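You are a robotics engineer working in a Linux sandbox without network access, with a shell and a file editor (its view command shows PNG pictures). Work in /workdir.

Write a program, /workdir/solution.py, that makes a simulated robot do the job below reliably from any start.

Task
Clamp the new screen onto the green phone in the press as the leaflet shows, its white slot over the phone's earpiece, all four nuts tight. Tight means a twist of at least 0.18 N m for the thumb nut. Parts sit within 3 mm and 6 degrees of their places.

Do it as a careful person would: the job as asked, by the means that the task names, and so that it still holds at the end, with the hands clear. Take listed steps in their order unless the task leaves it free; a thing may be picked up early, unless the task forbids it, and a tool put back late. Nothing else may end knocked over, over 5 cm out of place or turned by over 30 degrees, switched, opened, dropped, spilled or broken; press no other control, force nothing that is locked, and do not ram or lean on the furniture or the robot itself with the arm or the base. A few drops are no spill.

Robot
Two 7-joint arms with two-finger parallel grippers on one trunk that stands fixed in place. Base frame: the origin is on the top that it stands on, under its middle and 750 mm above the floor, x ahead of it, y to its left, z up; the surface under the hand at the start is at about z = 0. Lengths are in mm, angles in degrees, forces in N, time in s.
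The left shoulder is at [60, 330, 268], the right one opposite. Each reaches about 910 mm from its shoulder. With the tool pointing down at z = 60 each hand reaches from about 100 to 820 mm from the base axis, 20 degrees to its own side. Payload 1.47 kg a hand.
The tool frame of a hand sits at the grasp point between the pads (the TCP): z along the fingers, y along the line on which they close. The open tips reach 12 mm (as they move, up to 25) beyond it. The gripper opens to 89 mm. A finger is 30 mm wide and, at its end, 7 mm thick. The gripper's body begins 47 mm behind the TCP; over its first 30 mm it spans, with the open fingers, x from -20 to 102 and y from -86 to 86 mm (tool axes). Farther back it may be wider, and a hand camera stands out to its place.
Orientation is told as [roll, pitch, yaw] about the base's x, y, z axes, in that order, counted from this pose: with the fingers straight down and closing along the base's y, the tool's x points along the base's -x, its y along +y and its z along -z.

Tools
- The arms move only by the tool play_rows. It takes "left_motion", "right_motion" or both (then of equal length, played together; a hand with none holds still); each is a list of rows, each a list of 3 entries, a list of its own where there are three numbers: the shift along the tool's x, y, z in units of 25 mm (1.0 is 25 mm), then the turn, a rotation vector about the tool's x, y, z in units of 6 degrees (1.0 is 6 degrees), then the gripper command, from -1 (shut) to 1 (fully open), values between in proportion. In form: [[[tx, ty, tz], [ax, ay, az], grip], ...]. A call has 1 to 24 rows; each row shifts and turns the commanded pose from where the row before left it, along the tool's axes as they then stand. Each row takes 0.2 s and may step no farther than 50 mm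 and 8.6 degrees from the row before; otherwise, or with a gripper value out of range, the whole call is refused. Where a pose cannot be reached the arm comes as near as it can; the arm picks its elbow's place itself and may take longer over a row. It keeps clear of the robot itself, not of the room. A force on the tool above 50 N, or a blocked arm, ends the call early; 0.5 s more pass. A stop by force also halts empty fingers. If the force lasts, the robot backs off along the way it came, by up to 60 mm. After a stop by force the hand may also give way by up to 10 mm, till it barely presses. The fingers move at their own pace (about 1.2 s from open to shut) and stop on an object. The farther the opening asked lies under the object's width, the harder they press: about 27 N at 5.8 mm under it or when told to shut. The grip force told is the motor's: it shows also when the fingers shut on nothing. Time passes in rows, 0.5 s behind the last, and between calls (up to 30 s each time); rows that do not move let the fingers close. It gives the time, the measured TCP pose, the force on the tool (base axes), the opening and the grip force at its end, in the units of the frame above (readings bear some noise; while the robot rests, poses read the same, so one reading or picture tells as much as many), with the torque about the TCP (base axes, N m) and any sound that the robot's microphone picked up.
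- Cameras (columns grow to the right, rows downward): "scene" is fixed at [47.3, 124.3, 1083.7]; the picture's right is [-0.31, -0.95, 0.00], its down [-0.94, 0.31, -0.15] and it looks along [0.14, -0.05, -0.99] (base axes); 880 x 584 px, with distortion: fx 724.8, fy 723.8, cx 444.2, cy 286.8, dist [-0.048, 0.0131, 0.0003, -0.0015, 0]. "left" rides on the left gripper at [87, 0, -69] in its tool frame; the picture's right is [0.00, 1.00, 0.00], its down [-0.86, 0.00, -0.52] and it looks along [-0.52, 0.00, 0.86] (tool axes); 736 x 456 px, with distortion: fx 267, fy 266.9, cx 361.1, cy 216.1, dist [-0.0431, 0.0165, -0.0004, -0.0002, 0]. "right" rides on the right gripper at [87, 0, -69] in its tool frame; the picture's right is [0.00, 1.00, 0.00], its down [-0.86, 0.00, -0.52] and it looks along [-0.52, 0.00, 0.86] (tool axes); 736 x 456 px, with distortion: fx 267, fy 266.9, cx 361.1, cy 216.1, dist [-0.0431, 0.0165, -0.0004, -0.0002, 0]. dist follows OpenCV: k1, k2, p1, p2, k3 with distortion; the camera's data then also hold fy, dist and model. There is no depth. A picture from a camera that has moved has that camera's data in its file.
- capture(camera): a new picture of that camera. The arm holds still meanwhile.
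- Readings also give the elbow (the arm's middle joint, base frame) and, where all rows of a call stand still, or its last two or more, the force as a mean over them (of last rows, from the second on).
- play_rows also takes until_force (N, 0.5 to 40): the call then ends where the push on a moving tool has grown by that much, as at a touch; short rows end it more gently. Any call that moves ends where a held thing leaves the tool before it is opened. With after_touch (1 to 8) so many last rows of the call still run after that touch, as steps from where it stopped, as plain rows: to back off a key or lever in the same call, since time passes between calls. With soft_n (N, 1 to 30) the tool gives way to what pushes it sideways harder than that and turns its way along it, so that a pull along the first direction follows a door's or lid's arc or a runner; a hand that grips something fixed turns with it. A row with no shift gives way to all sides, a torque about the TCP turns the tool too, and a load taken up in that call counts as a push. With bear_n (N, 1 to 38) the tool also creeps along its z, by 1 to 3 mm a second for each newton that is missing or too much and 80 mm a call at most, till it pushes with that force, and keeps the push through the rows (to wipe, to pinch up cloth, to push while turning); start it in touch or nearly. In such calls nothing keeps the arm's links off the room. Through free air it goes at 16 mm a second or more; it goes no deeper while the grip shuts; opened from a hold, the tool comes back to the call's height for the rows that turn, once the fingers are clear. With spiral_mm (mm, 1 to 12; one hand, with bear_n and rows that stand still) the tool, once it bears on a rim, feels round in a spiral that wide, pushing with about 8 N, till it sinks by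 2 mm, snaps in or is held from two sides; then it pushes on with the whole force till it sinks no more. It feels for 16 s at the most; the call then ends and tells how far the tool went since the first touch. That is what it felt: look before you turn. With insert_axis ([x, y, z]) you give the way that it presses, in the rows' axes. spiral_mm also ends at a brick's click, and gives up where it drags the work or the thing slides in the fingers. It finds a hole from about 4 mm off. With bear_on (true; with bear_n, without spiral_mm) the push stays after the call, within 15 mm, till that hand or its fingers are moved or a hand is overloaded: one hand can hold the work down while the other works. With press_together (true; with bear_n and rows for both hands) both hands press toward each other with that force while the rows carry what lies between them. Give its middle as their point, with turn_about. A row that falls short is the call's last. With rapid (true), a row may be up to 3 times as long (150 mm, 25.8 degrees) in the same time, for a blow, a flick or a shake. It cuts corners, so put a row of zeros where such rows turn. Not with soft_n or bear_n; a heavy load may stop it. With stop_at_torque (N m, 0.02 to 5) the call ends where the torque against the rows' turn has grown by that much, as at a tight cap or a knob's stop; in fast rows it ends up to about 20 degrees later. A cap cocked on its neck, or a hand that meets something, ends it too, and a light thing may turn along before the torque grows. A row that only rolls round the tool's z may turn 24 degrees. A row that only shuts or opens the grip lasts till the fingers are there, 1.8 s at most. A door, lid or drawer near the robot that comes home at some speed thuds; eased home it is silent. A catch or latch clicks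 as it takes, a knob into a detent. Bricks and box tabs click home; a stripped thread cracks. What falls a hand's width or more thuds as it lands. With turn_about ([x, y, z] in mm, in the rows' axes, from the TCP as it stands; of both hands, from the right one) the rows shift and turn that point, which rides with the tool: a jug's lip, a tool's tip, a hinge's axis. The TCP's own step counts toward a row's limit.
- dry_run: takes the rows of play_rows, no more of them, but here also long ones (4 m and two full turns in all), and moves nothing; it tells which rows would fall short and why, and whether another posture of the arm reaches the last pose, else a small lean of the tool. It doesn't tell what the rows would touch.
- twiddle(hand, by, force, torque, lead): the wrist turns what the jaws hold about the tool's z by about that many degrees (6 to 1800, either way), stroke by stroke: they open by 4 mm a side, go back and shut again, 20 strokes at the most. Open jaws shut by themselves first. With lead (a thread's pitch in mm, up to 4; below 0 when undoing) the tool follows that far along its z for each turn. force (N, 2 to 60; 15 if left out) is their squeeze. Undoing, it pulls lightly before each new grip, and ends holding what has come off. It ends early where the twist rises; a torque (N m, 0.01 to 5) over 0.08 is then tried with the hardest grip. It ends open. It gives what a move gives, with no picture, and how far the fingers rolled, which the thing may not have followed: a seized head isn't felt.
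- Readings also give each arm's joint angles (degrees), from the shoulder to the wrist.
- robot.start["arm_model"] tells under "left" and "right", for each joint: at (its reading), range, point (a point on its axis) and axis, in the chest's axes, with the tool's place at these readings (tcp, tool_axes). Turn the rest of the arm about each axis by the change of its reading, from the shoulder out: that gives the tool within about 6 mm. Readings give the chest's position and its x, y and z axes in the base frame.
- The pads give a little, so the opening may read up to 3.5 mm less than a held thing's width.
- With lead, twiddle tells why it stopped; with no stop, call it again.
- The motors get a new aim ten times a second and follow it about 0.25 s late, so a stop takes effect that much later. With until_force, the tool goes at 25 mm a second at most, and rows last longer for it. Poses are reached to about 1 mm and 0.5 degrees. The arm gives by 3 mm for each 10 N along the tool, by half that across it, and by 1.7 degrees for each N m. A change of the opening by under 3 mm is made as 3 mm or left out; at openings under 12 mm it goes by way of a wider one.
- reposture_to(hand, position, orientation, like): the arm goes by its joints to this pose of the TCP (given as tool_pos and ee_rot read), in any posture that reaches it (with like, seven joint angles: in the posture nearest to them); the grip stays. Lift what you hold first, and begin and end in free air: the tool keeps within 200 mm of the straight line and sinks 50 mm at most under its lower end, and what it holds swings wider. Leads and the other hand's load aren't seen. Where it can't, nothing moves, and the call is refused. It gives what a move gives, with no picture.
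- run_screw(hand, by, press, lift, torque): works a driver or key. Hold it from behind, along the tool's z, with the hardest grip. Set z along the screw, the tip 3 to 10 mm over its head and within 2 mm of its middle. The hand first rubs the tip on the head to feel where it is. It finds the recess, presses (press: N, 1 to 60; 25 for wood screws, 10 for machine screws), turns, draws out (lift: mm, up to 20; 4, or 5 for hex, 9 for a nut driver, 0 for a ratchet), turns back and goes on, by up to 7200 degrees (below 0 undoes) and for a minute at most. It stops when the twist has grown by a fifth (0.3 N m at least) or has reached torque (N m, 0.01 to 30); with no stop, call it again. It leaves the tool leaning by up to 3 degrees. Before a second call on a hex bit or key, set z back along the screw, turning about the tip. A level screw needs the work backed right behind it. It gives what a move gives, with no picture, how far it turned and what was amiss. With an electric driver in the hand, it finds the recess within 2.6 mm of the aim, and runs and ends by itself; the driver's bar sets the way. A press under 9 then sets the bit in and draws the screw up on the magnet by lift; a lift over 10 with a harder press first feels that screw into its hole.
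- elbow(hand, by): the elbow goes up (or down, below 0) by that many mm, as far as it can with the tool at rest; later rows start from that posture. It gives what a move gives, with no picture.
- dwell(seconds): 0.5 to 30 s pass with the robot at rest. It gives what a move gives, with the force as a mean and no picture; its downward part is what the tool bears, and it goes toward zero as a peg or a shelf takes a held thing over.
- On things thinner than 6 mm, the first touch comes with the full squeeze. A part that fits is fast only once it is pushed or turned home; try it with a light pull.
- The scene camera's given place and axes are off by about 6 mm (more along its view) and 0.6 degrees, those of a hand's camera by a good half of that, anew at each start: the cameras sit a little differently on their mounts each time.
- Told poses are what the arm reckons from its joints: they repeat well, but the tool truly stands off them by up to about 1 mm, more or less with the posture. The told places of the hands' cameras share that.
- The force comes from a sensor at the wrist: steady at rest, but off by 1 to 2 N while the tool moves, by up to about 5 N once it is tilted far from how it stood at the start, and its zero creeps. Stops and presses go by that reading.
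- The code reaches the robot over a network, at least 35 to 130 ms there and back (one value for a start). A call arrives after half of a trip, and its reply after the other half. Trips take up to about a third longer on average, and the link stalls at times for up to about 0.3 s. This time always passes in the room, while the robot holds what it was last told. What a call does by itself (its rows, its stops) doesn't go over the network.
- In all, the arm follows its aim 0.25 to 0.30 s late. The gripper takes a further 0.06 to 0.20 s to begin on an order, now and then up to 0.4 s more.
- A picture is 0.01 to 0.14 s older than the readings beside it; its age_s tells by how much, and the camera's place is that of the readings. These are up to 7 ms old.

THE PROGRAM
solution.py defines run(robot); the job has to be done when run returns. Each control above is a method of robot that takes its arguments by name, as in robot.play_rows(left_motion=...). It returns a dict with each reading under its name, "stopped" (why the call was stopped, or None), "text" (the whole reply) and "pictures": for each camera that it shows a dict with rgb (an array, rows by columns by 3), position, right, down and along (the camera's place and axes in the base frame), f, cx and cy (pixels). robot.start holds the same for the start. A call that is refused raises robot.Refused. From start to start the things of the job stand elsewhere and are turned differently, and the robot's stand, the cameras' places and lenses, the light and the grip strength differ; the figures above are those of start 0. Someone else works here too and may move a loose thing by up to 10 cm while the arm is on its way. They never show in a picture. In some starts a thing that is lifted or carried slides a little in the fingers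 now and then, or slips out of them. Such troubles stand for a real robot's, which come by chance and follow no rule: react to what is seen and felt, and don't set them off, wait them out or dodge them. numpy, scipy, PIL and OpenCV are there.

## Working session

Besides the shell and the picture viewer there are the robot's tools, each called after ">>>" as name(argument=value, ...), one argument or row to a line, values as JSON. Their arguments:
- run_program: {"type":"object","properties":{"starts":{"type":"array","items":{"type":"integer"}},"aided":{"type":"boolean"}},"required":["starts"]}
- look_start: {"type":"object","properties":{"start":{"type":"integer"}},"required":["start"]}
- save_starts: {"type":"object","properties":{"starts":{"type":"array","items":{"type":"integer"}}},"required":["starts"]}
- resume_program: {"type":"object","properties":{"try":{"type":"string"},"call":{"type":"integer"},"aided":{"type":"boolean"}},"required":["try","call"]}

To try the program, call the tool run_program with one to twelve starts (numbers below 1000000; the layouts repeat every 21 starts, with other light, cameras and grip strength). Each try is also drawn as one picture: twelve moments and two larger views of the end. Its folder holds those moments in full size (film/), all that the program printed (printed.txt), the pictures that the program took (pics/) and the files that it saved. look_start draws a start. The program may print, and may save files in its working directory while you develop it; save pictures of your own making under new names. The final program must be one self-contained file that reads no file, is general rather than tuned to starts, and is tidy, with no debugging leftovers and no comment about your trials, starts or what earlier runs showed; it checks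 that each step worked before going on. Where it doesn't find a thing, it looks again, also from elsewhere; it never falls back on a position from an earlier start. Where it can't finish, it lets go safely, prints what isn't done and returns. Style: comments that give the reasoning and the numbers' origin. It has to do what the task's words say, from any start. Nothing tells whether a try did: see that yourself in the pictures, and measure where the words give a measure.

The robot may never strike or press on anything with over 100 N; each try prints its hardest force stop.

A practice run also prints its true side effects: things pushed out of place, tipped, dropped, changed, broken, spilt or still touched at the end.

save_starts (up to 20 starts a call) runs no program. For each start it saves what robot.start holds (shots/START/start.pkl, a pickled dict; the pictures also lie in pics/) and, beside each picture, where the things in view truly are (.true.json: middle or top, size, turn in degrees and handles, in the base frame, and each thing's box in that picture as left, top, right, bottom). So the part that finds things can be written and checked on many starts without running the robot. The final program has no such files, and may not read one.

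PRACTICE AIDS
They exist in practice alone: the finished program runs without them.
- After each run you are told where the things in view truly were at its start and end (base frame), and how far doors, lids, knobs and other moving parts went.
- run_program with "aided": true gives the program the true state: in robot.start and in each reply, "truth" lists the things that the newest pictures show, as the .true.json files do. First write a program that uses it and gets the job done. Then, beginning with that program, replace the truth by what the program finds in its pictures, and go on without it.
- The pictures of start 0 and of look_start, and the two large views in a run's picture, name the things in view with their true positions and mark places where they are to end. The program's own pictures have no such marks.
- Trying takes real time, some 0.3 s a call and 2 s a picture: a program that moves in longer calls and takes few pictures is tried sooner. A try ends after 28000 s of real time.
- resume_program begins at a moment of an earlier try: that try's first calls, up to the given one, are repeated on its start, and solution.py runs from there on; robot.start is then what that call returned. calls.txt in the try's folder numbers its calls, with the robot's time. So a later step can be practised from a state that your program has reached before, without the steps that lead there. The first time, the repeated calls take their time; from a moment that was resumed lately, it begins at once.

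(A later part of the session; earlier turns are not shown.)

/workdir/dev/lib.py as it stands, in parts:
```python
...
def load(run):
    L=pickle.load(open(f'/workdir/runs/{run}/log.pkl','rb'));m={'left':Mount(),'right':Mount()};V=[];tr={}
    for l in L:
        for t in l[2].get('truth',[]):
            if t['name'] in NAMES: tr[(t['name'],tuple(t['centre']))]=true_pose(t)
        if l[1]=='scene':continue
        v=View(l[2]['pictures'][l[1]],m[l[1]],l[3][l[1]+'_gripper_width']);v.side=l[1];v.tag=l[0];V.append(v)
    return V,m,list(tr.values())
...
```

```bash
cd /workdir && ls dev runs | head -80 && cat dev/build.sh dev/resume.py dev/replay.py dev/sum.sh dev/nt.sh dev/tr.py; cat dev/head*.py 2>/dev/null | head -80
```

```text
dev:
build.sh
cal.pkl
calls.py
core0.py
e1.py
e10.py
e11.py
e12.py
e13.py
e14.py
e2.py
e3.py
e4.py
e5.py
e6.py
e7.py
e8.py
e9.py
found.pkl
lib.py
mk.sh
mlib.py
mount0.pkl
nt.sh
pics.py
replay.py
resume.py
sheet.py
sum.sh
t1.py
t10.py
t11.py
t12.py
t13.py
t2.py
t3.py
t4.py
t5.py
t6.py
t7.py
t8.py
t9.py
tail.py
tr.py
why.py

runs:
003_start17
004_start0
005_start0
006_start0
007_start0
008_start0
009_start1
009_start12
010_start10
010_start2
010_start21
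010_start22
010_start3
010_start4
010_start5
010_start6
010_start7
010_start8
010_start9
011_start11
011_start13
011_start14
011_start15
011_start16
011_start17
011_start18
011_start19
011_start20
011_start33
012_start0
013_start0
014_start0
#!/bin/bash
# build.sh dev  -> with logging; build.sh -> final (note() lines removed)
cd /workdir
if [ "$1" = dev ]; then cat src/*.py dev/tail.py > solution.py
else cat src/*.py | grep -v '^ *note(' > solution.py; fi
python3 -m py_compile solution.py && wc -l solution.py
# resume.py RUN_startS CALL [exp.py] : builds solution.py that goes on from that snapshot (exp.py defines resumed(bench))
import sys,pickle,base64,glob
S=pickle.load(open(f'/workdir/runs/{sys.argv[1]}/snaps.pkl','rb'));n=int(sys.argv[2])
exp=open(sys.argv[3]).read() if len(sys.argv)>3 else 'def resumed(bench):\n    assemble(bench)\n'
src=''.join(open(f).read() for f in sorted(glob.glob('/workdir/src/*.py')))
open('/workdir/solution.py','w').write(src+open('/workdir/dev/tail.py').read().replace('#RESUME',f'_BASE, _DATA = {n}, {base64.b64encode(S[n])!r}\n'+exp))
from lib import *
import lib
class End(BaseException): pass
class Replay:
    """Gives back a recorded run's replies; raises End at call `upto`."""
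    class Refused(Exception): pass
    def __init__(s,run,upto=10**9):
        s.dir=glob.glob(f'/workdir/runs/{run}*')[0] if '_' not in run else '/workdir/runs/'+run
        s.start,s.log=pickle.load(open(s.dir+'/rec.pkl','rb'));s.i=0;s.upto=upto;s.truth=None
        for c,p in s.start['pictures'].items(): p['rgb']=s.pic(0,c)
    def pic(s,n,c):
        if n:
            fs=sorted((f for f in os.listdir(s.dir+'/pics') if f.endswith('.png') and not f.startswith('000')),key=lambda f:int(f.split('_')[0]))
            f=fs[sum(l[0]=='capture' for l in s.log[:n])-1];assert c in f
        else: f=f'000_{c}.png'
        return np.ascontiguousarray(cv2.imread(f'{s.dir}/pics/{f}')[...,::-1])
    def reply(s,i):
        n,k,r=s.log[i-1]
        if n=='capture': r=dict(r,pictures={c:dict(p,rgb=s.pic(i,c)) for c,p in r['pictures'].items()})
        return r
    def __getattr__(s,name):
        def f(**k):
            if s.i>=min(len(s.log),s.upto): raise End
            n,k0,r=s.log[s.i]
            if n!=name: print('DIVERGED at',s.i+1,n,name);raise End
            s.i+=1
            if isinstance(r,str): raise s.Refused(r)
            s.truth=r.get('truth',s.truth)
            return s.reply(s.i)
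        return f
def locals_at_end(f):
    """runs f; on any exception gives {function name: locals}"""
    import traceback
    try: f()
    except BaseException as e:
        tb=e.__traceback__;out={}
        while tb: out[tb.tb_frame.f_code.co_name]=tb.tb_frame.f_locals;tb=tb.tb_next
        print('ended by',type(e).__name__,e);return out
def bench_at(run,n):
    """the bench of that snapshot (n as in the SNAP note), and a function that gives the view of a call"""
    import zlib
    R=Replay(run);d=pickle.loads(pickle.load(open(R.dir+'/snaps.pkl','rb'))[n]);R.start={**d['readings'],**R.start} if 'arm_model' not in R.start else R.start
    b=Bench(R);b.fixed=np.frombuffer(zlib.decompress(d['fixed']),np.float16).astype(np.float32).reshape(b.fixed.shape);b.rail_yaw=d['rail_yaw']
    for v in d['parts']: b.parts.append(Part(v['kind'],v['pose']));vars(b.parts[-1]).update(v)
    b.press=b.loose('press')[0]
    for k,(cs,pose) in d['supports'].items(): b.supports[k]=(functools.reduce(Shape.solid,cs,Shape()),pose)
    b.arms[0].readings.update(d['readings'])
    for a,v in zip(b.arms,d['arms']): vars(a.mount).update(v.pop('mount'));vars(a).update(v)
    def view(i):
        c=R.log[i-1][1]['camera'];w=next(l[2][c+'_gripper_width'] for l in R.log[i-1::-1] if isinstance(l[2],dict) and 'time_s' in l[2])
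        return View(R.reply(i)['pictures'][c],b.arms[c=='left'].mount,w)
    return b,view,R
#!/bin/bash
# sum.sh RUN : setbacks and last lines of each try of that run
for d in /workdir/runs/$1_start*; do echo "== $(basename $d) $(tail -1 $d/calls.txt) $(tail -1 $d/notes.txt) refused $(grep -c REFUSED $d/notes.txt)"
awk '/ PLAN /{p=$1" "$3" "$4} /SETBACK|NO PLAN|LAY DOWN|SOUND|Error|left the tool|DONE|SLID|RESCUE|50 N|blocked/{print "  ["p"] "substr($0,1,120)}' $d/notes.txt | head -${2:-14}; done
#!/bin/bash
# nt.sh RUN from to : notes in that range of calls
awk -v a=$2 -v b=$3 '$1>=a && $1<=b' /workdir/runs/$1/notes.txt | grep -v '^    \|STOP play_rows . (.* it sank' | sed 's/stopped in row.*//; s/ 0\.00 0\.00 0\.00//' | cut -c1-140
# tr.py RUN_startS name [a b] : changes of the truth for things of that name
import pickle,sys
S,L=pickle.load(open(f'/workdir/runs/{sys.argv[1]}/rec.pkl','rb'));a,b=(map(int,sys.argv[3:5]) if len(sys.argv)>3 else (0,10**9))
last=None
for i,(n,k,r) in enumerate(L,1):
    if a<=i<=b and isinstance(r,dict) and 'truth' in r:
        t=sorted(([round(x) for x in t['centre']],t['yaw'],t.get('tilt')) for t in r['truth'] if sys.argv[2] in t['name'])
        if t!=last: print(i,' '.join('(%d,%d,%d y%.0f t%s)'%(*c,y,tl) for c,y,tl in t))
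        last=t
```

View /workdir/start0/pics/000_scene.png

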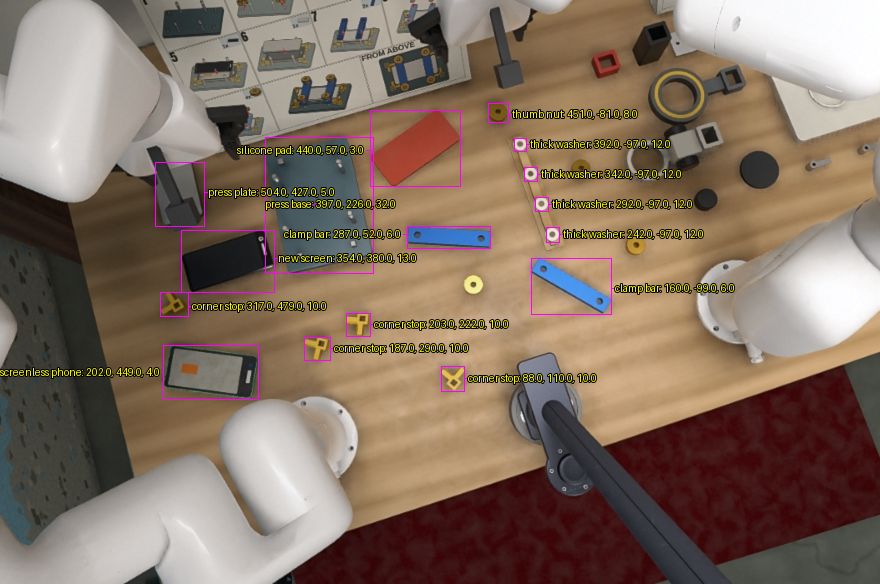

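```bash
cd /workdir && cat dev/tail.py dev/lib.py dev/pics.py dev/t11.py; dev/sum.sh 027 8 | cut -c1-170
```

```text
# ---- development only: logging ----
import pickle as _pickle, time as _time, traceback as _tb
_LOG = []
def _fmt(v):
    if isinstance(v, (np.ndarray, list, tuple)):
        return '[' + ' '.join(_fmt(x) for x in v) + ']'
    if isinstance(v, (float, np.floating)):
        return ('%.2f' if abs(v) < 1 else '%.1f' if abs(v) < 20 else '%.0f') % v
    return str(v)[:110]
_NOTES = []
def note(*a):
    _NOTES.append('%d ' % (len(_LOG) + _BASE) + ' '.join(_fmt(v) for v in a))
def truth(arm, name):
    return [(t['centre'], t['yaw'], t.get('tilt'), t['foot_top_z']) for t in arm.readings.get('truth', []) if name in t['name']]
def _strip(r):
    r = dict(r)
    if r.get('pictures'):
        r['pictures'] = {c: {k: v for k, v in p.items() if k != 'rgb'} for c, p in r['pictures'].items()}
    return r
class _Rec:
    def __init__(s, robot):
        s._r, s.start, s.Refused = robot, robot.start, robot.Refused
    def __getattr__(s, name):
        def f(**k):
            try:
                r = getattr(s._r, name)(**k)
            except s.Refused as e:
                _LOG.append((name, k, str(e))); note('REFUSED', name, e); raise
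            _LOG.append((name, k, _strip(r)))
            if r.get('sound') or 'sound' in r['text']: note('SOUND', r.get('sound'))
            if r.get('stopped') and 'changed by as much' not in r['stopped']: note('STOP', name, r['stopped'][15:] if r['stopped'].startswith('stopped in row') else r['stopped'])
            return r
        return f
_SNAPS = {}
def snap(b):
    n = sum(not isinstance(l[2], str) for l in _LOG) + _BASE
    _SNAPS[n] = _pickle.dumps(dict(
        readings=_strip(b.arms[0].readings), fixed=__import__('zlib').compress(b.fixed.astype(np.float16).tobytes()), rail_yaw=b.rail_yaw,
        parts=[dict(vars(p)) for p in b.parts], supports={k: (v[0].corners, v[1]) for k, v in b.supports.items()},
        arms=[dict(mount=dict(vars(a.mount)), skew=a.skew, asked=a.asked, aim=a.aim, parked=a.parked) for a in b.arms]))
    return n
def unsnap(robot, data):
    d = _pickle.loads(data)
    robot.start = {**d['readings'], **{k: v for k, v in robot.start.items() if k != 'pictures'}}
    b = Bench(robot)
    b.fixed = np.frombuffer(__import__('zlib').decompress(d['fixed']), np.float16).astype(np.float32).reshape(b.fixed.shape)
    b.rail_yaw = d['rail_yaw']
    for v in d['parts']:
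        b.parts.append(Part(v['kind'], v['pose'])); vars(b.parts[-1]).update(v)
    b.press = b.loose('press')[0]
    for k, (cs, pose) in d['supports'].items():
        b.supports[k] = (functools.reduce(Shape.solid, cs, Shape()), pose)
    for a, v in zip(b.arms, d['arms']):
        vars(a.mount).update(v.pop('mount')); vars(a).update(v)
    return b
_BASE, _DATA = 0, None
#RESUME
_run = run
def run(robot):
    t = _time.process_time()
    try:
        _run(_Rec(robot)) if _DATA is None else resumed(unsnap(_Rec(robot), __import__('base64').b64decode(_DATA)))
    except Exception:
        _NOTES.append(_tb.format_exc()); print('CRASH', _tb.format_exc()[-150:])
    finally:
        if type(robot).__name__ != 'Replay':
            _pickle.dump((_strip(robot.start), _LOG), open('rec.pkl', 'wb'))
            _pickle.dump(_SNAPS, open('snaps.pkl', 'wb'))
            open('notes.txt', 'w').write('\n'.join(_NOTES) + '\ncpu %.0f\n' % (_time.process_time() - t))
import glob,pickle,sys,os
sys.path.insert(0,'/workdir/dev')
from sheet import sheet
def source(): return ''.join(open(f).read() for f in sorted(glob.glob('/workdir/src/*.py')))
import numpy as np
np.set_printoptions(suppress=True,linewidth=200,precision=2)
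def note(*a): pass
exec(source(),globals())
NAMES={'press base':'press','corner stop':'stop','silicone pad':'pad','screenless phone':'phone','new screen':'screen','press plate':'plate','clamp bar':'bar','thick washer':'washer','thumb nut':'nut'}
def true_pose(t):
    k=NAMES[t['name']];c=t['centre'];T=upright(c[0],c[1],t['yaw'],t['foot_top_z'][0])
    if k=='stop':T=T@shift(8,8)
    if k=='bar':T=T@turn(z=90)
    return k,T
def load(run):
    L=pickle.load(open(f'/workdir/runs/{run}/log.pkl','rb'));m={'left':Mount(),'right':Mount()};V=[];tr={}
    for l in L:
        for t in l[2].get('truth',[]):
            if t['name'] in NAMES: tr[(t['name'],tuple(t['centre']))]=true_pose(t)
        if l[1]=='scene':continue
        v=View(l[2]['pictures'][l[1]],m[l[1]],l[3][l[1]+'_gripper_width']);v.side=l[1];v.tag=l[0];V.append(v)
    return V,m,list(tr.values())
SURVEYS=sorted([os.path.basename(d) for d in glob.glob('/workdir/runs/01[01]_start*')],key=lambda s:int(s.split('start')[1])%21)
def draw(v,items,scale=2,crop=True,pad=10,size=None):
    """items: list of base-frame point arrays"""
    im=cv2.resize(v.rgb,None,fx=scale,fy=scale,interpolation=cv2.INTER_CUBIC);al=[]
    for P in items:
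        uv=(v.pixels(P)+.5)*scale-.5;al.append(uv)
        for u in uv: cv2.circle(im,(int(u[0]*16),int(u[1]*16)),14,(255,0,255),-1,cv2.LINE_AA,4)
    if crop:
        uv=np.concatenate(al);lo=np.maximum(uv.min(0)-pad*scale,0).astype(int);hi=(uv.max(0)+pad*scale).astype(int);im=im[lo[1]:hi[1],lo[0]:hi[0]]
    if size: f=size/max(im.shape[:2]);im=cv2.resize(im,None,fx=f,fy=f,interpolation=cv2.INTER_AREA)
    return np.ascontiguousarray(im)
def start_truth(s):
    import json;tr={}
    for f in glob.glob(f'/workdir/shots/{s}/**/*.true.json',recursive=True):
        d=json.load(open(f));d=d if isinstance(d,list) else d.get('things',d)
        for t in d:
            if t['name'] in NAMES: tr[(t['name'],tuple(t['centre']))]=true_pose(t)
    return list(tr.values())
def loadcal(run):
    V,m,tr=load(run);c,p=pickle.load(open('/workdir/dev/cal.pkl','rb'))[run]
    for h in m: m[h].camera,m[h].arm=c[h];m[h].known=True
    return V,m,p
def loadfound(run):
    V,m,tr=load(run);c,p=pickle.load(open('/workdir/dev/found.pkl','rb'))[run]
    for h in m: m[h].camera,m[h].arm,m[h].wood=c[h];m[h].known=True
    return V,m,p
def u8(a): return (np.clip(a,0,1)*255).astype(np.uint8)
# pics.py RUN half call call ... : crops round the fingertips of those captures -> /tmp/v.png
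from replay import *
R=Replay(sys.argv[1]);h=int(sys.argv[2]);ims=[]
for n in map(int,sys.argv[3:]):
    while R.log[n-1][0]!='capture': n+=1
    c=R.log[n-1][1]['camera'];im=R.pic(n,c)[...,::-1]
    if h: im=np.pad(im,((200,200),(200,200),(0,0)))[200+230-h:200+230+h,200+361-h:200+361+h];im=cv2.resize(im,(400,400),interpolation=cv2.INTER_CUBIC)
    im=np.ascontiguousarray(im);cv2.putText(im,str(n),(5,20),0,.7,(0,255,0),2);ims.append(im)
w=4 if h else 2
while len(ims)%w: ims.append(ims[0]*0)
cv2.imwrite('/tmp/v.png',np.vstack([np.hstack(ims[i:i+w]) for i in range(0,len(ims),w)]))
from lib import *
import time
from multiprocessing import Pool
class R:
    def __init__(s,n): s.start=pickle.load(open(f'/workdir/shots/{n}/start.pkl','rb'))
def setq(a,p,q): a.aim=p;a.readings[a.side+'_joint angles']=q
def go(run):
    cv2.setNumThreads(1)
    V,m,p=loadfound(run);j=Bench(R(int(run.split('start')[1])));j.map_table(V,p);P=Planner(j);t=time.time();o=run[9:]+':'
    for kind in SEATS:
        n=0
        while j.loose(kind):
            pl=P.choose(kind);n+=1
            if pl is None or n>10: o+=f' FAIL {kind}{[q.pose[:2,3].round() for q in j.loose(kind)]}';[setattr(q,'seat',0) for q in j.loose(kind)];break
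            for a in j.arms:
                if a is not pl.arm and not a.parked:
                    if not next(a.routes(a.rest,a.rest_posture[0],Room(j.heights())),None): o+=' NOPARK '
                    setq(a,a.rest,a.rest_posture[0])
                a.parked=a is not pl.arm
            a=pl.arm;a.readings[a.side+'_gripper_width']=pl.opening
            if not next(a.routes(backed(pl.part.pose@pl.grasp.tool,75),pl.posture,Room(j.heights())),None): o+=f' NOWAY{kind}{pl.part.pose[:2,3]}{a.side[0]} '
            e=at_least(backed(pl.goal@pl.grasp.tool,40),110);setq(a,e,a.links.postures([e],a.strangers)[0][0])
            if pl.cost>4 or pl.part.kind!=kind: o+=f' {"R" if pl.seat is None else "D"}:{pl.part.kind}{pl.part.pose[:2,3].round()}{pl.arm.side[0]} c{pl.cost:.1f} L{lean_of(pl.grasp.tool):.0f}{" TIGHT" if pl.opening-pl.grasp.width<5 else ""}'+f' q{pl.posture[2]:.0f} '
            else: o+=pl.arm.side[0] if pl.seat is not None else '*'
            pl.part.pose=pl.goal;pl.part.seat=pl.seat
    return o+f' t{time.time()-t:.0f}'
if __name__=='__main__':
    np.set_printoptions(precision=0,formatter={'float':lambda v:'%d'%v})
    runs=[SURVEYS[int(a)] for a in sys.argv[1:]] or SURVEYS
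    for r in Pool(2).imap(go,runs):print(r)
== 027_start131 601 1601.0 s reposture_to cpu 52 refused 8
  [102 stop left] 107 SETBACK the stop is not where it was
  [102 stop left] 107 RESCUE at [272 514 0.00] [[[389 308 24] -90 0 [14.0 33]] [[279 509 10.0] 74 0 [0.00 19.0]] [[323 442 24] 91 0 [14.0 
  [102 stop left] 115 RESCUE seen [[[389 308 24] -90 0 [14.0 33]] [[279 509 10.0] 74 0 [0.00 19.0]] [[323 442 24] 91 0 [14.0 33]] [[388 44
  [287 bar right] 300 SETBACK there is no free way for the right hand
  [300 bar right] 308 SETBACK there is no free way for the right hand
  [531 nut left] 609 DONE
== 027_start132 724 1766.7 s reposture_to cpu 66 refused 0
  [117 stop left] 122 SETBACK the stop is not where it was
  [117 stop left] 122 RESCUE at [158 16.0 0.00] [[[271 6.0 24] 167 0 [14.0 33]] [[335 -8.0 24] -103 0 [14.0 33]] [[174 16.0 10.0] 147 0 [0
  [117 stop left] 130 RESCUE seen [[[271 6.0 24] 167 0 [14.0 33]] [[335 -8.0 24] -103 0 [14.0 33]] [[174 16.0 10.0] 147 0 [0.00 19.0]] [[3
  [259 plate left] 276 STOP play_rows 8 (left hand): the held thing left the tool; the commanded pose is now the measured one
  [259 plate left] 276 SETBACK the left hand did not get where it should (stopped in row 8 (left hand): the held thing left the tool; the c
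  [259 plate left] 276 RESCUE at [374 276 50] [[[393 347 11.0] -24 13 [0.00 23]]]
  [259 plate left] 285 RESCUE seen [[[393 347 11.0] -24 13 [0.00 23]]]
  [369 bar left] 388 SETBACK the bar does not go down into its place
== 027_start133 272 406.4 s dry_run cpu 29 refused 0
  [255 bar left] 260 SETBACK the left arm could not carry the bar that way
  [260 bar left] 266 SETBACK the left arm could not carry the bar that way
  [266 bar left] 272 SETBACK the left arm could not carry the bar that way
  [272 PLAN bar] 272 NO PLAN bar
== 027_start134 700 1411.0 s capture cpu 67 refused 0
  [47 stop right] 54 SETBACK the stop is not where it was
  [47 stop right] 54 RESCUE at [189 64 0.00] [[[180 5.0 10.0] 69 0 [0.00 19.0]] [[327 217 24] -174 0 [14.0 33]] [[260 463 10.0] 73 0 [0.00
  [47 stop right] 63 RESCUE seen [[[169 -33 10.0] 68 0 [0.00 19.0]] [[327 217 24] -174 0 [14.0 33]] [[260 463 10.0] 73 0 [0.00 19.0]] [[18
  [107 stop left] 125 STOP play_rows 2 (left hand): the force on the tool passed its limit at 50 N (the readings are from after the stop);
  [107 stop left] 125 spiral [-0.23 -0.98 -3.5 0.32 -0.19 -0.13] stopped in row 2 (left hand): the force on the tool passed its limit at 5
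  [433 nut left] 444 STOP play_rows 8 (left hand): the held thing left the tool; the commanded pose is now the measured one
  [433 nut left] 444 SETBACK the left hand did not get where it should (stopped in row 8 (left hand): the held thing left the tool; the c
  [433 nut left] 444 RESCUE at [357 47 58] [[[404 252 63] 50 0 [55 71]]]
== 027_start136 438 846.9 s capture cpu 36 refused 0
  [438 PLAN nut] 438 NO PLAN nut
== 027_start138 774 2041.7 s reposture_to cpu 151 refused 8
  [315 washer left] 333 SETBACK the washer does not go down into its place
  [315 washer left] 333 RESCUE at [184 -162 85] [[[242 -297 12.0] -90 0 [10.0 14.0]] [[186 -163 66] -72 4 [63 69]] [[342 -297 12.0] -90 0 [1
  [315 washer left] 334 LAY DOWN [280 -124 0.00]
  [315 washer left] 353 RESCUE seen [[[242 -297 12.0] -90 0 [10.0 14.0]] [[283 -125 2.0] -76 0 [0.00 4.0]] [[342 -297 12.0] -90 0 [10.0 14.0
  [378 washer right] 387 STOP play_rows 1 (right hand): the held thing left the tool; the commanded pose is now the measured one
  [378 washer right] 387 SETBACK the fingers did not get hold of the washer
  [378 washer right] 387 RESCUE at [284 -126 28] [[[242 -297 12.0] -90 0 [10.0 14.0]] [[281 -122 2.0] -71 0 [0.00 4.0]] [[342 -297 12.0] -90 
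  [378 washer right] 397 RESCUE seen [[[242 -297 12.0] -90 0 [10.0 14.0]] [[276 -120 2.0] -71 0 [0.00 4.0]] [[342 -297 12.0] -90 0 [10.0 14.0
== 027_start139 398 621.2 s capture cpu 61 refused 4
  [323 washer right] 342 SETBACK the right hand did not get where it should (None)
  [323 washer right] 342 RESCUE at [268 325 50] [[[280 246 52] -81 0 [50 54]] [[267 325 52] -81 0 [50 54]] [[375 262 52] -81 0 [50 54]] [[392
  [323 washer right] 357 RESCUE seen [[[280 246 52] -81 0 [50 54]] [[267 325 52] -81 0 [50 54]] [[375 262 52] -81 0 [50 54]] [[392 3.0 12.0] 
  [402 PLAN washer] 402 NO PLAN washer
== 027_start140 575 1433.9 s reposture_to cpu 49 refused 1
  [215 screen left] 218 SETBACK the screen is not where it was
  [215 screen left] 218 RESCUE at [354 480 12.0] [[[395 256 24] 79 0 [20 28]] [[360 481 13.0] -94 0 [12.0 14.0]]]
  [215 screen left] 226 RESCUE seen [[[395 256 24] 79 0 [20 28]] [[360 481 13.0] -94 0 [12.0 14.0]]]
  [488 nut right] 576 DONE
== 027_start141 234 354.5 s capture cpu 32 refused 0
  [23 stop left] 30 SETBACK the stop is not where it was
  [23 stop left] 30 RESCUE at [390 -99 0.00] [[[414 -145 10.0] -164 0 [0.00 19.0]] [[190 364 10.0] 165 0 [0.00 19.0]] [[75 164 10.0] -177
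  [23 stop left] 38 RESCUE seen [[[421 -166 10.0] -164 0 [0.00 19.0]] [[190 364 10.0] 165 0 [0.00 19.0]] [[75 164 10.0] -177 0 [0.00 19.0
  [234 PLAN phone] 234 NO PLAN phone
== 027_start143 640 1779.3 s reposture_to cpu 55 refused 4
  [64 stop right] 69 SETBACK the stop is not where it was
  [64 stop right] 69 RESCUE at [160 56 0.00] [[[386 199 24] -101 0 [14.0 33]] [[50 236 10.0] -170 0 [0.00 19.0]] [[153 62 10.0] -65 0 [0.0
  [64 stop right] 77 RESCUE seen [[[386 199 24] -101 0 [14.0 33]] [[50 236 10.0] -170 0 [0.00 19.0]] [[153 62 10.0] -65 0 [0.00 19.0]] [[1
  [164 stop right] 174 SETBACK there is no free way for the right hand
  [510 nut right] 521 STOP play_rows 8 (right hand): the held thing left the tool; the commanded pose is now the measured one
  [510 nut right] 521 SETBACK the right hand did not get where it should (stopped in row 8 (right hand): the held thing left the tool; the
  [510 nut right] 521 RESCUE at [269 -33 58] [[[277 204 63] 157 0 [55 71]]]
  [510 nut right] 530 RESCUE seen [[[277 204 63] 157 0 [55 71]]]
== 027_start144 544 789.6 s capture cpu 50 refused 12
  [63 stop right] 73 SETBACK there is no free way for the right hand
  [317 bar left] 337 SETBACK the bar does not go down into its place
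  [317 bar left] 337 RESCUE at [298 337 69] [[[298 339 44] -92 0 [38 50]] [[301 418 44] -92 0 [38 50]]]
  [317 bar left] 338 LAY DOWN [390 264 0.00]
  [317 bar left] 350 RESCUE seen [[[389 266 6.0] -32 0 [0.00 12.0]] [[301 418 44] -92 0 [38 50]]]
  [395 washer right] 414 SETBACK the right hand did not get where it should (None)
  [395 washer right] 414 RESCUE at [251 341 50] [[[192 103 12.0] -90 0 [10.0 14.0]] [[242 103 12.0] -90 0 [10.0 14.0]] [[250 340 52] -62 0 [5
  [395 washer right] 429 RESCUE seen [[[192 103 12.0] -90 0 [10.0 14.0]] [[242 103 12.0] -90 0 [10.0 14.0]] [[250 340 52] -62 0 [50 54]] [[34
== 027_start146 226 356.2 s dry_run cpu 39 refused 8
  [67 stop right] 77 SETBACK there is no free way for the right hand
  [77 stop right] 86 SETBACK there is no free way for the right hand
  [125 stop right] 134 SETBACK the right arm could not carry the stop that way
  [134 stop left] 143 SETBACK the left arm could not carry the stop that way
  [143 stop left] 149 SETBACK the left arm could not carry the stop that way
  [149 phone left] 161 STOP play_rows 5 (left hand): the held thing left the tool; the commanded pose is now the measured one
  [149 phone left] 161 SETBACK the left hand did not get where it should (stopped in row 5 (left hand): the held thing left the tool; the c
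  [149 phone left] 161 RESCUE at [252 481 55] [[[170 460 4.0] -21 0 [0.00 8.0]]]
```

```bash
cd /workdir && for d in runs/027_start*; do echo -n "$(basename $d): "; awk '/ PLAN /{s=$4} $2=="press"{z=$(NF-1); n[s]++; a[s]=a[s]" "z; sum[s]+=z; sq[s]+=z*z} END{for(s in n) printf "%s n=%d mean=%.2f sd=%.2f; ", s,n[s],sum[s]/n[s], sqrt(sq[s]/n[s]-(sum[s]/n[s])^2); print ""}' $d/notes.txt; done; dev/nt.sh 027_start138 315 333
```

```text
027_start131: left n=63 mean=0.69 sd=0.25; 
027_start132: left n=32 mean=0.22 sd=0.16; right n=33 mean=-0.20 sd=0.15; 
027_start133: left n=25 mean=0.66 sd=0.27; right n=3 mean=0.23 sd=0.16; 
027_start134: left n=31 mean=-0.02 sd=0.25; right n=21 mean=0.72 sd=0.28; 
027_start136: left n=43 mean=0.43 sd=0.17; right n=9 mean=0.43 sd=0.26; 
027_start138: left n=62 mean=1.36 sd=0.34; right n=3 mean=2.07 sd=0.12; 
027_start139: left n=25 mean=1.05 sd=0.33; right n=17 mean=0.23 sd=0.44; 
027_start140: left n=46 mean=0.46 sd=0.24; right n=17 mean=0.38 sd=0.22; 
027_start141: left n=9 mean=0.12 sd=0.17; right n=6 mean=0.84 sd=0.25; 
027_start143: left n=16 mean=-0.88 sd=0.22; right n=47 mean=-0.43 sd=0.28; 
027_start144: left n=30 mean=-0.43 sd=0.18; right n=13 mean=-0.16 sd=0.24; 
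027_start146: left n=3 mean=0.15 sd=0.01; right n=6 mean=0.41 sd=0.31; 
315 press [-0.23 0.39 0.25 0.00 0.00 -0.01] 2.1 0.77
315 placed [-0.27 -0.40 -0.25 0.12 0.20 0.12] 0.73
315 follow [-0.27 -0.44 0.13] 0.69
315 SNAP 315
315 PLAN washer left [293 -299 10.0] 1 0.36 [67 53 3.4 70 -3.3 57 71]
318 follow [-2.4 1.9 0.00] 0.83
321 follow [-0.38 -0.38 0.00] 0.91
323 grip 0.10 [0.20 0.30 0.10]
324 follow [-1.6 -0.88 0.00] 0.72
326 held [-0.34 -0.09 -0.91 0.03 -0.72 -0.01] 0.78
326 press [-0.10 0.53 -0.57 0.00 0.00 -0.09] 1.5 0.73
328 held [-0.33 -0.14 -0.88 0.36 -0.61 -0.01] 0.73
328 press [0.14 0.02 -0.11 0.00 0.00 -0.02] 1.4 0.71
328 miss [0.08 -0.08 18.8 -0.07 -0.14 0.16]
330 down [0.29 -0.16 9.6 -0.07 -0.14 0.06] [0.10 0.10 0.10] 
331 down [0.41 -0.45 9.4 -0.07 -0.14 0.06] [0.10 0.10 -0.30] 
332 down [-0.24 -0.44 9.3 0.03 0.46 0.06] [-0.20 1.1 0.70] 
333 down [-0.18 -0.51 9.1 -0.07 -0.14 0.06] [-0.10 0.60 0.30] 
333 SETBACK the washer does not go down into its place
333 RESCUE at [184 -162 85] [[[242 -297 12.0] -90 0 [10.0 14.0]] [[186 -163 66] -72 4 [63 69]] [[342 -297 12.0] -90 0 [10.0 14.0]] [[392 -29
```

```bash
cd /workdir && cat > dev/stat.py <<'E'
# stat.py RUN word : per kind percentiles of the numbers in notes that begin with that word
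import sys,glob,re,numpy as np,collections
np.set_printoptions(suppress=True,precision=1,linewidth=200)
D=collections.defaultdict(list)
for f in glob.glob(f'/workdir/runs/{sys.argv[1]}_start*/notes.txt'):
    k='-'
    for l in open(f):
        w=l.split()
        if len(w)>2 and w[1]=='PLAN': k=w[2]+('' if '] None' not in l else '*')
        if len(w)>2 and w[1]==sys.argv[2]: D[k].append([float(x) for x in re.findall(r'-?\d+\.?\d*',' '.join(w[2:]))][:int(sys.argv[3]) if len(sys.argv)>3 else 7])
for k,v in D.items():
    n=min(map(len,v));v=np.array([x[:n] for x in v]);print(k,len(v),' | '.join('%.1f %.2f %.1f'%tuple(np.percentile(c,(0,50,100))) for c in v.T))
E
python3 dev/stat.py 027 placed; echo; python3 dev/stat.py 027 held; python3 dev/stat.py 027 settled; python3 - <<'E'
import pickle
S,L=pickle.load(open('/workdir/runs/027_start131/rec.pkl','rb'))
n=0
for i,(nm,k,r) in enumerate(L):
    if nm=='twiddle' and n<9 and n%4==0:
        print(k,[l[2]['left_joint angles'][6] for l in L[i-1:i+1] if 'left_joint angles' in l[2]],r['time_s']-L[i-1][2]['time_s']); print([x for x in r['text'].split('\n') if 'roll' in x or 'stroke' in x or 'allow' in x])
    n+=nm=='twiddle'
print(S['arm_model']['left']['range'],S['arm_model']['left']['axis'][6],S['arm_model']['left']['tool_axes'][2],S['arm_model']['right']['axis'][6],S['arm_model']['right']['tool_axes'][2])
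E
```

```text
stop 47 -0.2 -0.04 0.2 | -0.2 -0.02 0.2 | -0.3 0.00 0.2 | -0.3 0.01 0.3 | -0.2 0.00 0.4 | -1.2 -0.05 0.8 | 0.8 0.92 1.0
stop* 25 -1.4 0.00 1.3 | -1.0 0.17 1.2 | -1.3 -0.37 0.3 | -0.4 -0.07 0.5 | -0.6 0.08 0.5 | -1.0 0.20 0.9 | 0.8 0.92 1.0
pad 11 -0.7 0.36 1.0 | -1.8 -0.10 1.4 | -0.9 -0.64 -0.4 | -0.2 -0.07 0.2 | -0.5 -0.12 0.3 | -0.3 -0.11 0.2 | 0.7 0.78 0.9
phone* 6 -0.1 0.28 0.5 | -0.2 0.48 1.0 | -0.7 -0.32 0.6 | -0.1 0.07 0.1 | -0.3 0.06 0.2 | -0.5 0.24 0.4 | 0.7 0.83 1.0
phone 10 -1.0 -0.15 0.2 | -0.4 0.03 0.5 | -0.2 0.06 0.3 | -0.1 0.03 0.1 | -1.5 -0.08 0.1 | -0.2 -0.01 0.2 | 0.6 0.85 0.9
screen 10 -0.1 0.19 1.0 | -0.1 0.01 0.1 | 0.4 0.70 1.0 | -0.1 -0.09 0.1 | -0.8 -0.05 0.3 | -0.3 -0.01 0.1 | 0.8 0.90 1.0
plate 10 -0.5 0.10 0.9 | -1.0 -0.45 0.3 | -0.8 -0.40 -0.2 | -0.2 0.04 0.3 | -1.2 -0.09 0.9 | -0.5 0.06 0.2 | 0.7 0.77 0.9
bar 19 -0.4 0.16 0.7 | -0.5 0.00 0.5 | -0.5 -0.36 0.2 | -0.1 0.00 0.1 | -0.4 0.02 0.3 | -0.7 -0.08 0.6 | 0.6 0.74 0.9
washer 33 -0.5 0.09 0.5 | -0.5 -0.01 0.8 | -0.2 -0.12 0.2 | -0.1 -0.01 0.1 | -0.2 0.03 0.2 | -0.0 0.00 0.0 | 0.6 0.72 0.8
nut 26 -0.9 -0.08 0.4 | -0.9 0.03 0.7 | -0.5 -0.21 0.0 | -0.2 -0.02 0.2 | -0.3 -0.02 0.2 | -0.1 0.00 0.1 | 0.2 0.89 1.0
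nut* 3 -0.1 0.82 1.3 | -0.9 0.17 0.2 | -1.0 -0.84 -0.5 | 0.0 0.05 0.2 | 0.0 0.17 0.3 | 0.0 0.00 0.0 | 0.8 0.85 0.9
bar* 5 -0.6 -0.17 0.4 | -0.4 -0.06 0.1 | -0.6 -0.17 0.1 | -0.1 -0.03 0.1 | -0.2 0.09 0.3 | -0.3 0.04 0.5 | 0.8 0.82 1.0
pad* 1 -0.1 -0.06 -0.1 | -1.5 -1.50 -1.5 | -0.7 -0.73 -0.7 | 0.3 0.28 0.3 | -0.1 -0.14 -0.1 | -0.1 -0.13 -0.1 | 0.8 0.76 0.8
plate* 1 -0.6 -0.62 -0.6 | 0.3 0.26 0.3 | -0.6 -0.64 -0.6 | -0.2 -0.18 -0.2 | 0.5 0.45 0.5 | 0.3 0.29 0.3 | 0.8 0.82 0.8

stop 94 -0.8 0.20 0.8 | -0.3 0.01 0.4 | -0.5 -0.17 0.9 | -0.5 0.08 1.1 | -1.2 0.03 1.9 | -0.5 0.02 0.5 | 0.4 0.83 1.0
stop* 25 -0.8 0.34 1.3 | -0.3 0.01 0.4 | -0.9 -0.30 0.9 | -0.5 0.06 0.8 | -1.2 -0.15 1.2 | -0.6 0.01 0.9 | 0.5 0.76 0.9
pad 22 -0.2 -0.07 1.1 | -0.4 0.13 0.8 | -0.1 0.24 1.4 | -0.5 0.15 0.8 | -1.0 0.18 0.6 | -0.5 -0.06 0.3 | 0.4 0.65 0.7
phone* 6 -0.3 0.19 0.7 | -0.1 -0.02 0.1 | -1.1 -0.29 1.9 | -0.1 0.14 0.7 | -1.5 -0.21 -0.1 | -0.3 -0.01 0.5 | 0.6 0.84 0.9
phone 20 -0.8 0.07 0.2 | -0.2 0.03 0.4 | -0.5 -0.18 0.8 | -0.3 0.08 0.6 | -0.5 0.04 0.6 | -0.1 0.01 0.2 | 0.6 0.82 0.9
screen 20 -0.1 0.24 0.7 | -0.5 -0.01 0.3 | -1.5 -0.66 0.4 | -0.2 0.04 0.6 | -0.7 -0.13 0.5 | -0.2 0.06 0.3 | 0.6 0.76 0.9
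plate 20 -0.4 -0.03 0.5 | -0.6 -0.03 0.7 | -1.3 0.10 1.2 | -1.4 -0.06 0.4 | -0.2 0.11 0.6 | -0.1 0.01 0.5 | 0.5 0.70 0.8
bar 42 -0.5 0.02 0.7 | -0.2 0.04 0.3 | -1.2 0.04 1.6 | -0.4 0.07 0.5 | -0.7 -0.11 0.4 | -0.2 0.01 0.2 | 0.4 0.82 1.0
washer 76 -1.0 -0.33 0.5 | -0.3 -0.03 0.4 | -0.9 -0.01 0.4 | -0.5 0.02 0.5 | -0.8 0.33 1.3 | -0.0 -0.00 0.0 | 0.3 0.71 0.8
nut 52 -0.6 -0.06 0.9 | -0.3 0.05 0.3 | -0.4 -0.01 0.3 | -0.4 0.01 0.3 | -1.3 0.19 1.0 | 0.0 0.00 0.0 | 0.3 0.93 1.0
nut* 3 0.3 0.37 0.4 | -0.2 -0.09 0.3 | -0.4 -0.30 -0.1 | -0.1 -0.10 0.4 | -0.6 -0.35 0.1 | -0.1 0.00 0.0 | 0.8 0.78 0.8
bar* 5 -0.2 0.35 0.5 | -0.1 -0.01 0.0 | -0.8 -0.13 0.6 | -0.2 -0.08 0.1 | -0.8 -0.39 -0.0 | -0.2 -0.04 0.0 | 0.8 0.84 0.9
pad* 1 -0.2 -0.17 -0.2 | 0.2 0.16 0.2 | 0.3 0.33 0.3 | 0.1 0.15 0.1 | 0.5 0.47 0.5 | -0.1 -0.07 -0.1 | 0.6 0.60 0.6
plate* 1 0.0 0.01 0.0 | -0.3 -0.27 -0.3 | 0.1 0.12 0.1 | -0.5 -0.48 -0.5 | -0.1 -0.09 -0.1 | -0.0 -0.01 -0.0 | 0.4 0.39 0.4
screen 10 -0.5 -0.07 0.8 | -0.6 -0.01 0.5 | 0.1 0.76 1.2 | -0.2 0.06 0.2 | -0.7 -0.09 0.8 | -0.1 -0.01 0.1 | 0.7 0.88 1.0
{'hand': 'left', 'by': 1800.0, 'lead': 1.25, 'torque': 0.06} [-55.8, -175.2] 60.40000000000009
['fingers rolled: 860.0', 'strokes: 6']
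{'hand': 'left', 'by': 800.0, 'lead': 1.25, 'torque': 0.06} [-175.3, -97.0] 63.60000000000002
['fingers rolled: 800.0', 'strokes: 6']
{'hand': 'left', 'by': 1800.0, 'lead': 1.25, 'torque': 0.06} [-54.5, -174.9] 59.399999999999864
['fingers rolled: 860.0', 'strokes: 6']
[[-175.0, 175.0], [-116.0, 118.0], [-175.0, 175.0], [-3.0, 181.0], [-175.0, 175.0], [-95.0, 178.0], [-175.0, 175.0]] [-0.0006, -0.0006, 1.0] [0.0006, 0.0006, -1.0] [-0.0002, -0.0006, -1.0] [-0.0002, -0.0006, -1.0]
```

```bash
cd /workdir && for s in 131 132 143; do grep -h "NUT\| twiddle" runs/027_start$s/notes.txt | grep -v STOP | tail -20 | awk '/NUT/{printf "\n  NUT %s z%s a%s: ",$3,$(NF-1),$NF} /twiddle/{printf "%s@%s %s %s %s %s; ",$3,$4,$5,$6,$7,$(NF-2)}'; echo; done; python3 - <<'E'
import pickle
S,L=pickle.load(open('/workdir/runs/027_start131/rec.pkl','rb'))
r=[l[2] for l in L if l[0]=='twiddle'][-1]
print({k:v for k,v in r.items() if k not in('truth','text') and 'right' not in k and 'chest' not in k})
print([t for t in L[-1][2].get('truth',[]) if 'nut' in t['name']][:1])
E
```

```text
31@62 None   31; 860@60 None   860; 900@56 None   900; 40@56 None   40; 
  NUT 0 z57 a0.78: 621@59 the twist at torque; 
  NUT 2 z56 a0.81: 393@61 the twist at torque; 
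  NUT 1 z56 a0.78: 443@62 the twist at torque; 
  NUT 3 z56 a0.87: 427@60 the twist at torque; 
  NUT 0 z54 a0.76: 10.0@60 the twist at torque; 
  NUT 2 z54 a0.57: 1.0@61 the twist at torque; 
  NUT 1 z54 a0.82: 1.0@60 the twist at torque; 
  NUT 3 z55 a0.59: 2.0@61 the twist at torque; 
1010@67 None   1010; 790@65 None   790; 980@63 None   980; 820@60 None   820; 
  NUT 0 z56 a0.87: 449@60 the twist at torque; 
  NUT 2 z55 a0.87: 396@61 the twist at torque; 
  NUT 1 z55 a0.91: 519@60 the twist at torque; 
  NUT 3 z55 a0.93: 563@59 the twist at torque; 
  NUT 0 z54 a0.91: 1.0@59 the twist at torque; 
  NUT 2 z54 a0.93: 1.0@60 the twist at torque; 
  NUT 1 z53 a0.87: 1.0@59 the twist at torque; 
  NUT 3 z54 a0.93: 1.0@59 the twist at torque; 
1140@56 None   1140; 660@54 None   660; 
  NUT 0 z60 a0.43: 706@58 it turns too 0.23; 
  NUT 2 z59 a0.24: 423@59 the twist at torque; 
  NUT 1 z55 a0.93: 430@57 the twist at torque; 
  NUT 3 z58 a0.25: 990@68 None   990; 450@70 None   450; 
  NUT 0 z53 a0.76: 52@60 the twist at torque; 
  NUT 2 z54 a0.89: 11.0@60 the twist at torque; 
  NUT 1 z54 a0.87: 1.0@61 the twist at torque; 
  NUT 3 z54 a0.24: 980@67 None   980; 460@69 None   460; 
{'stopped': 'the twist at the wrist rose to the torque asked for', 'time_s': 1598.3, 'left_tool_pos': [403.8, 415.4, 86.3], 'left_ee_rot': [-0.1, 0.3, -124.0], 'left_wrist_force': [1.5, -0.2, 0.0], 'left_mean force': [1.43, -0.3, 0.08], 'left_torque': [0.06, 0.21, 0.01], 'left_gripper_width': 40.8, 'left_finger_force': 0.0, 'left_joint angles': [-25.9, -7.6, 12.4, 151.6, 2.2, 35.7, 40.5], 'left_elbow': [75.9, 324.9, 565.0], 'fingers rolled': 2.0, 'strokes': 2, 'pictures': {}}
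[{'name': 'thumb nut', 'centre': [404.0, 336.0, 62.0], 'size': [28.0, 27.0, 16.0], 'yaw': 57.0, 'tilt': 0, 'foot_top_z': [54.0, 70.0]}]
```

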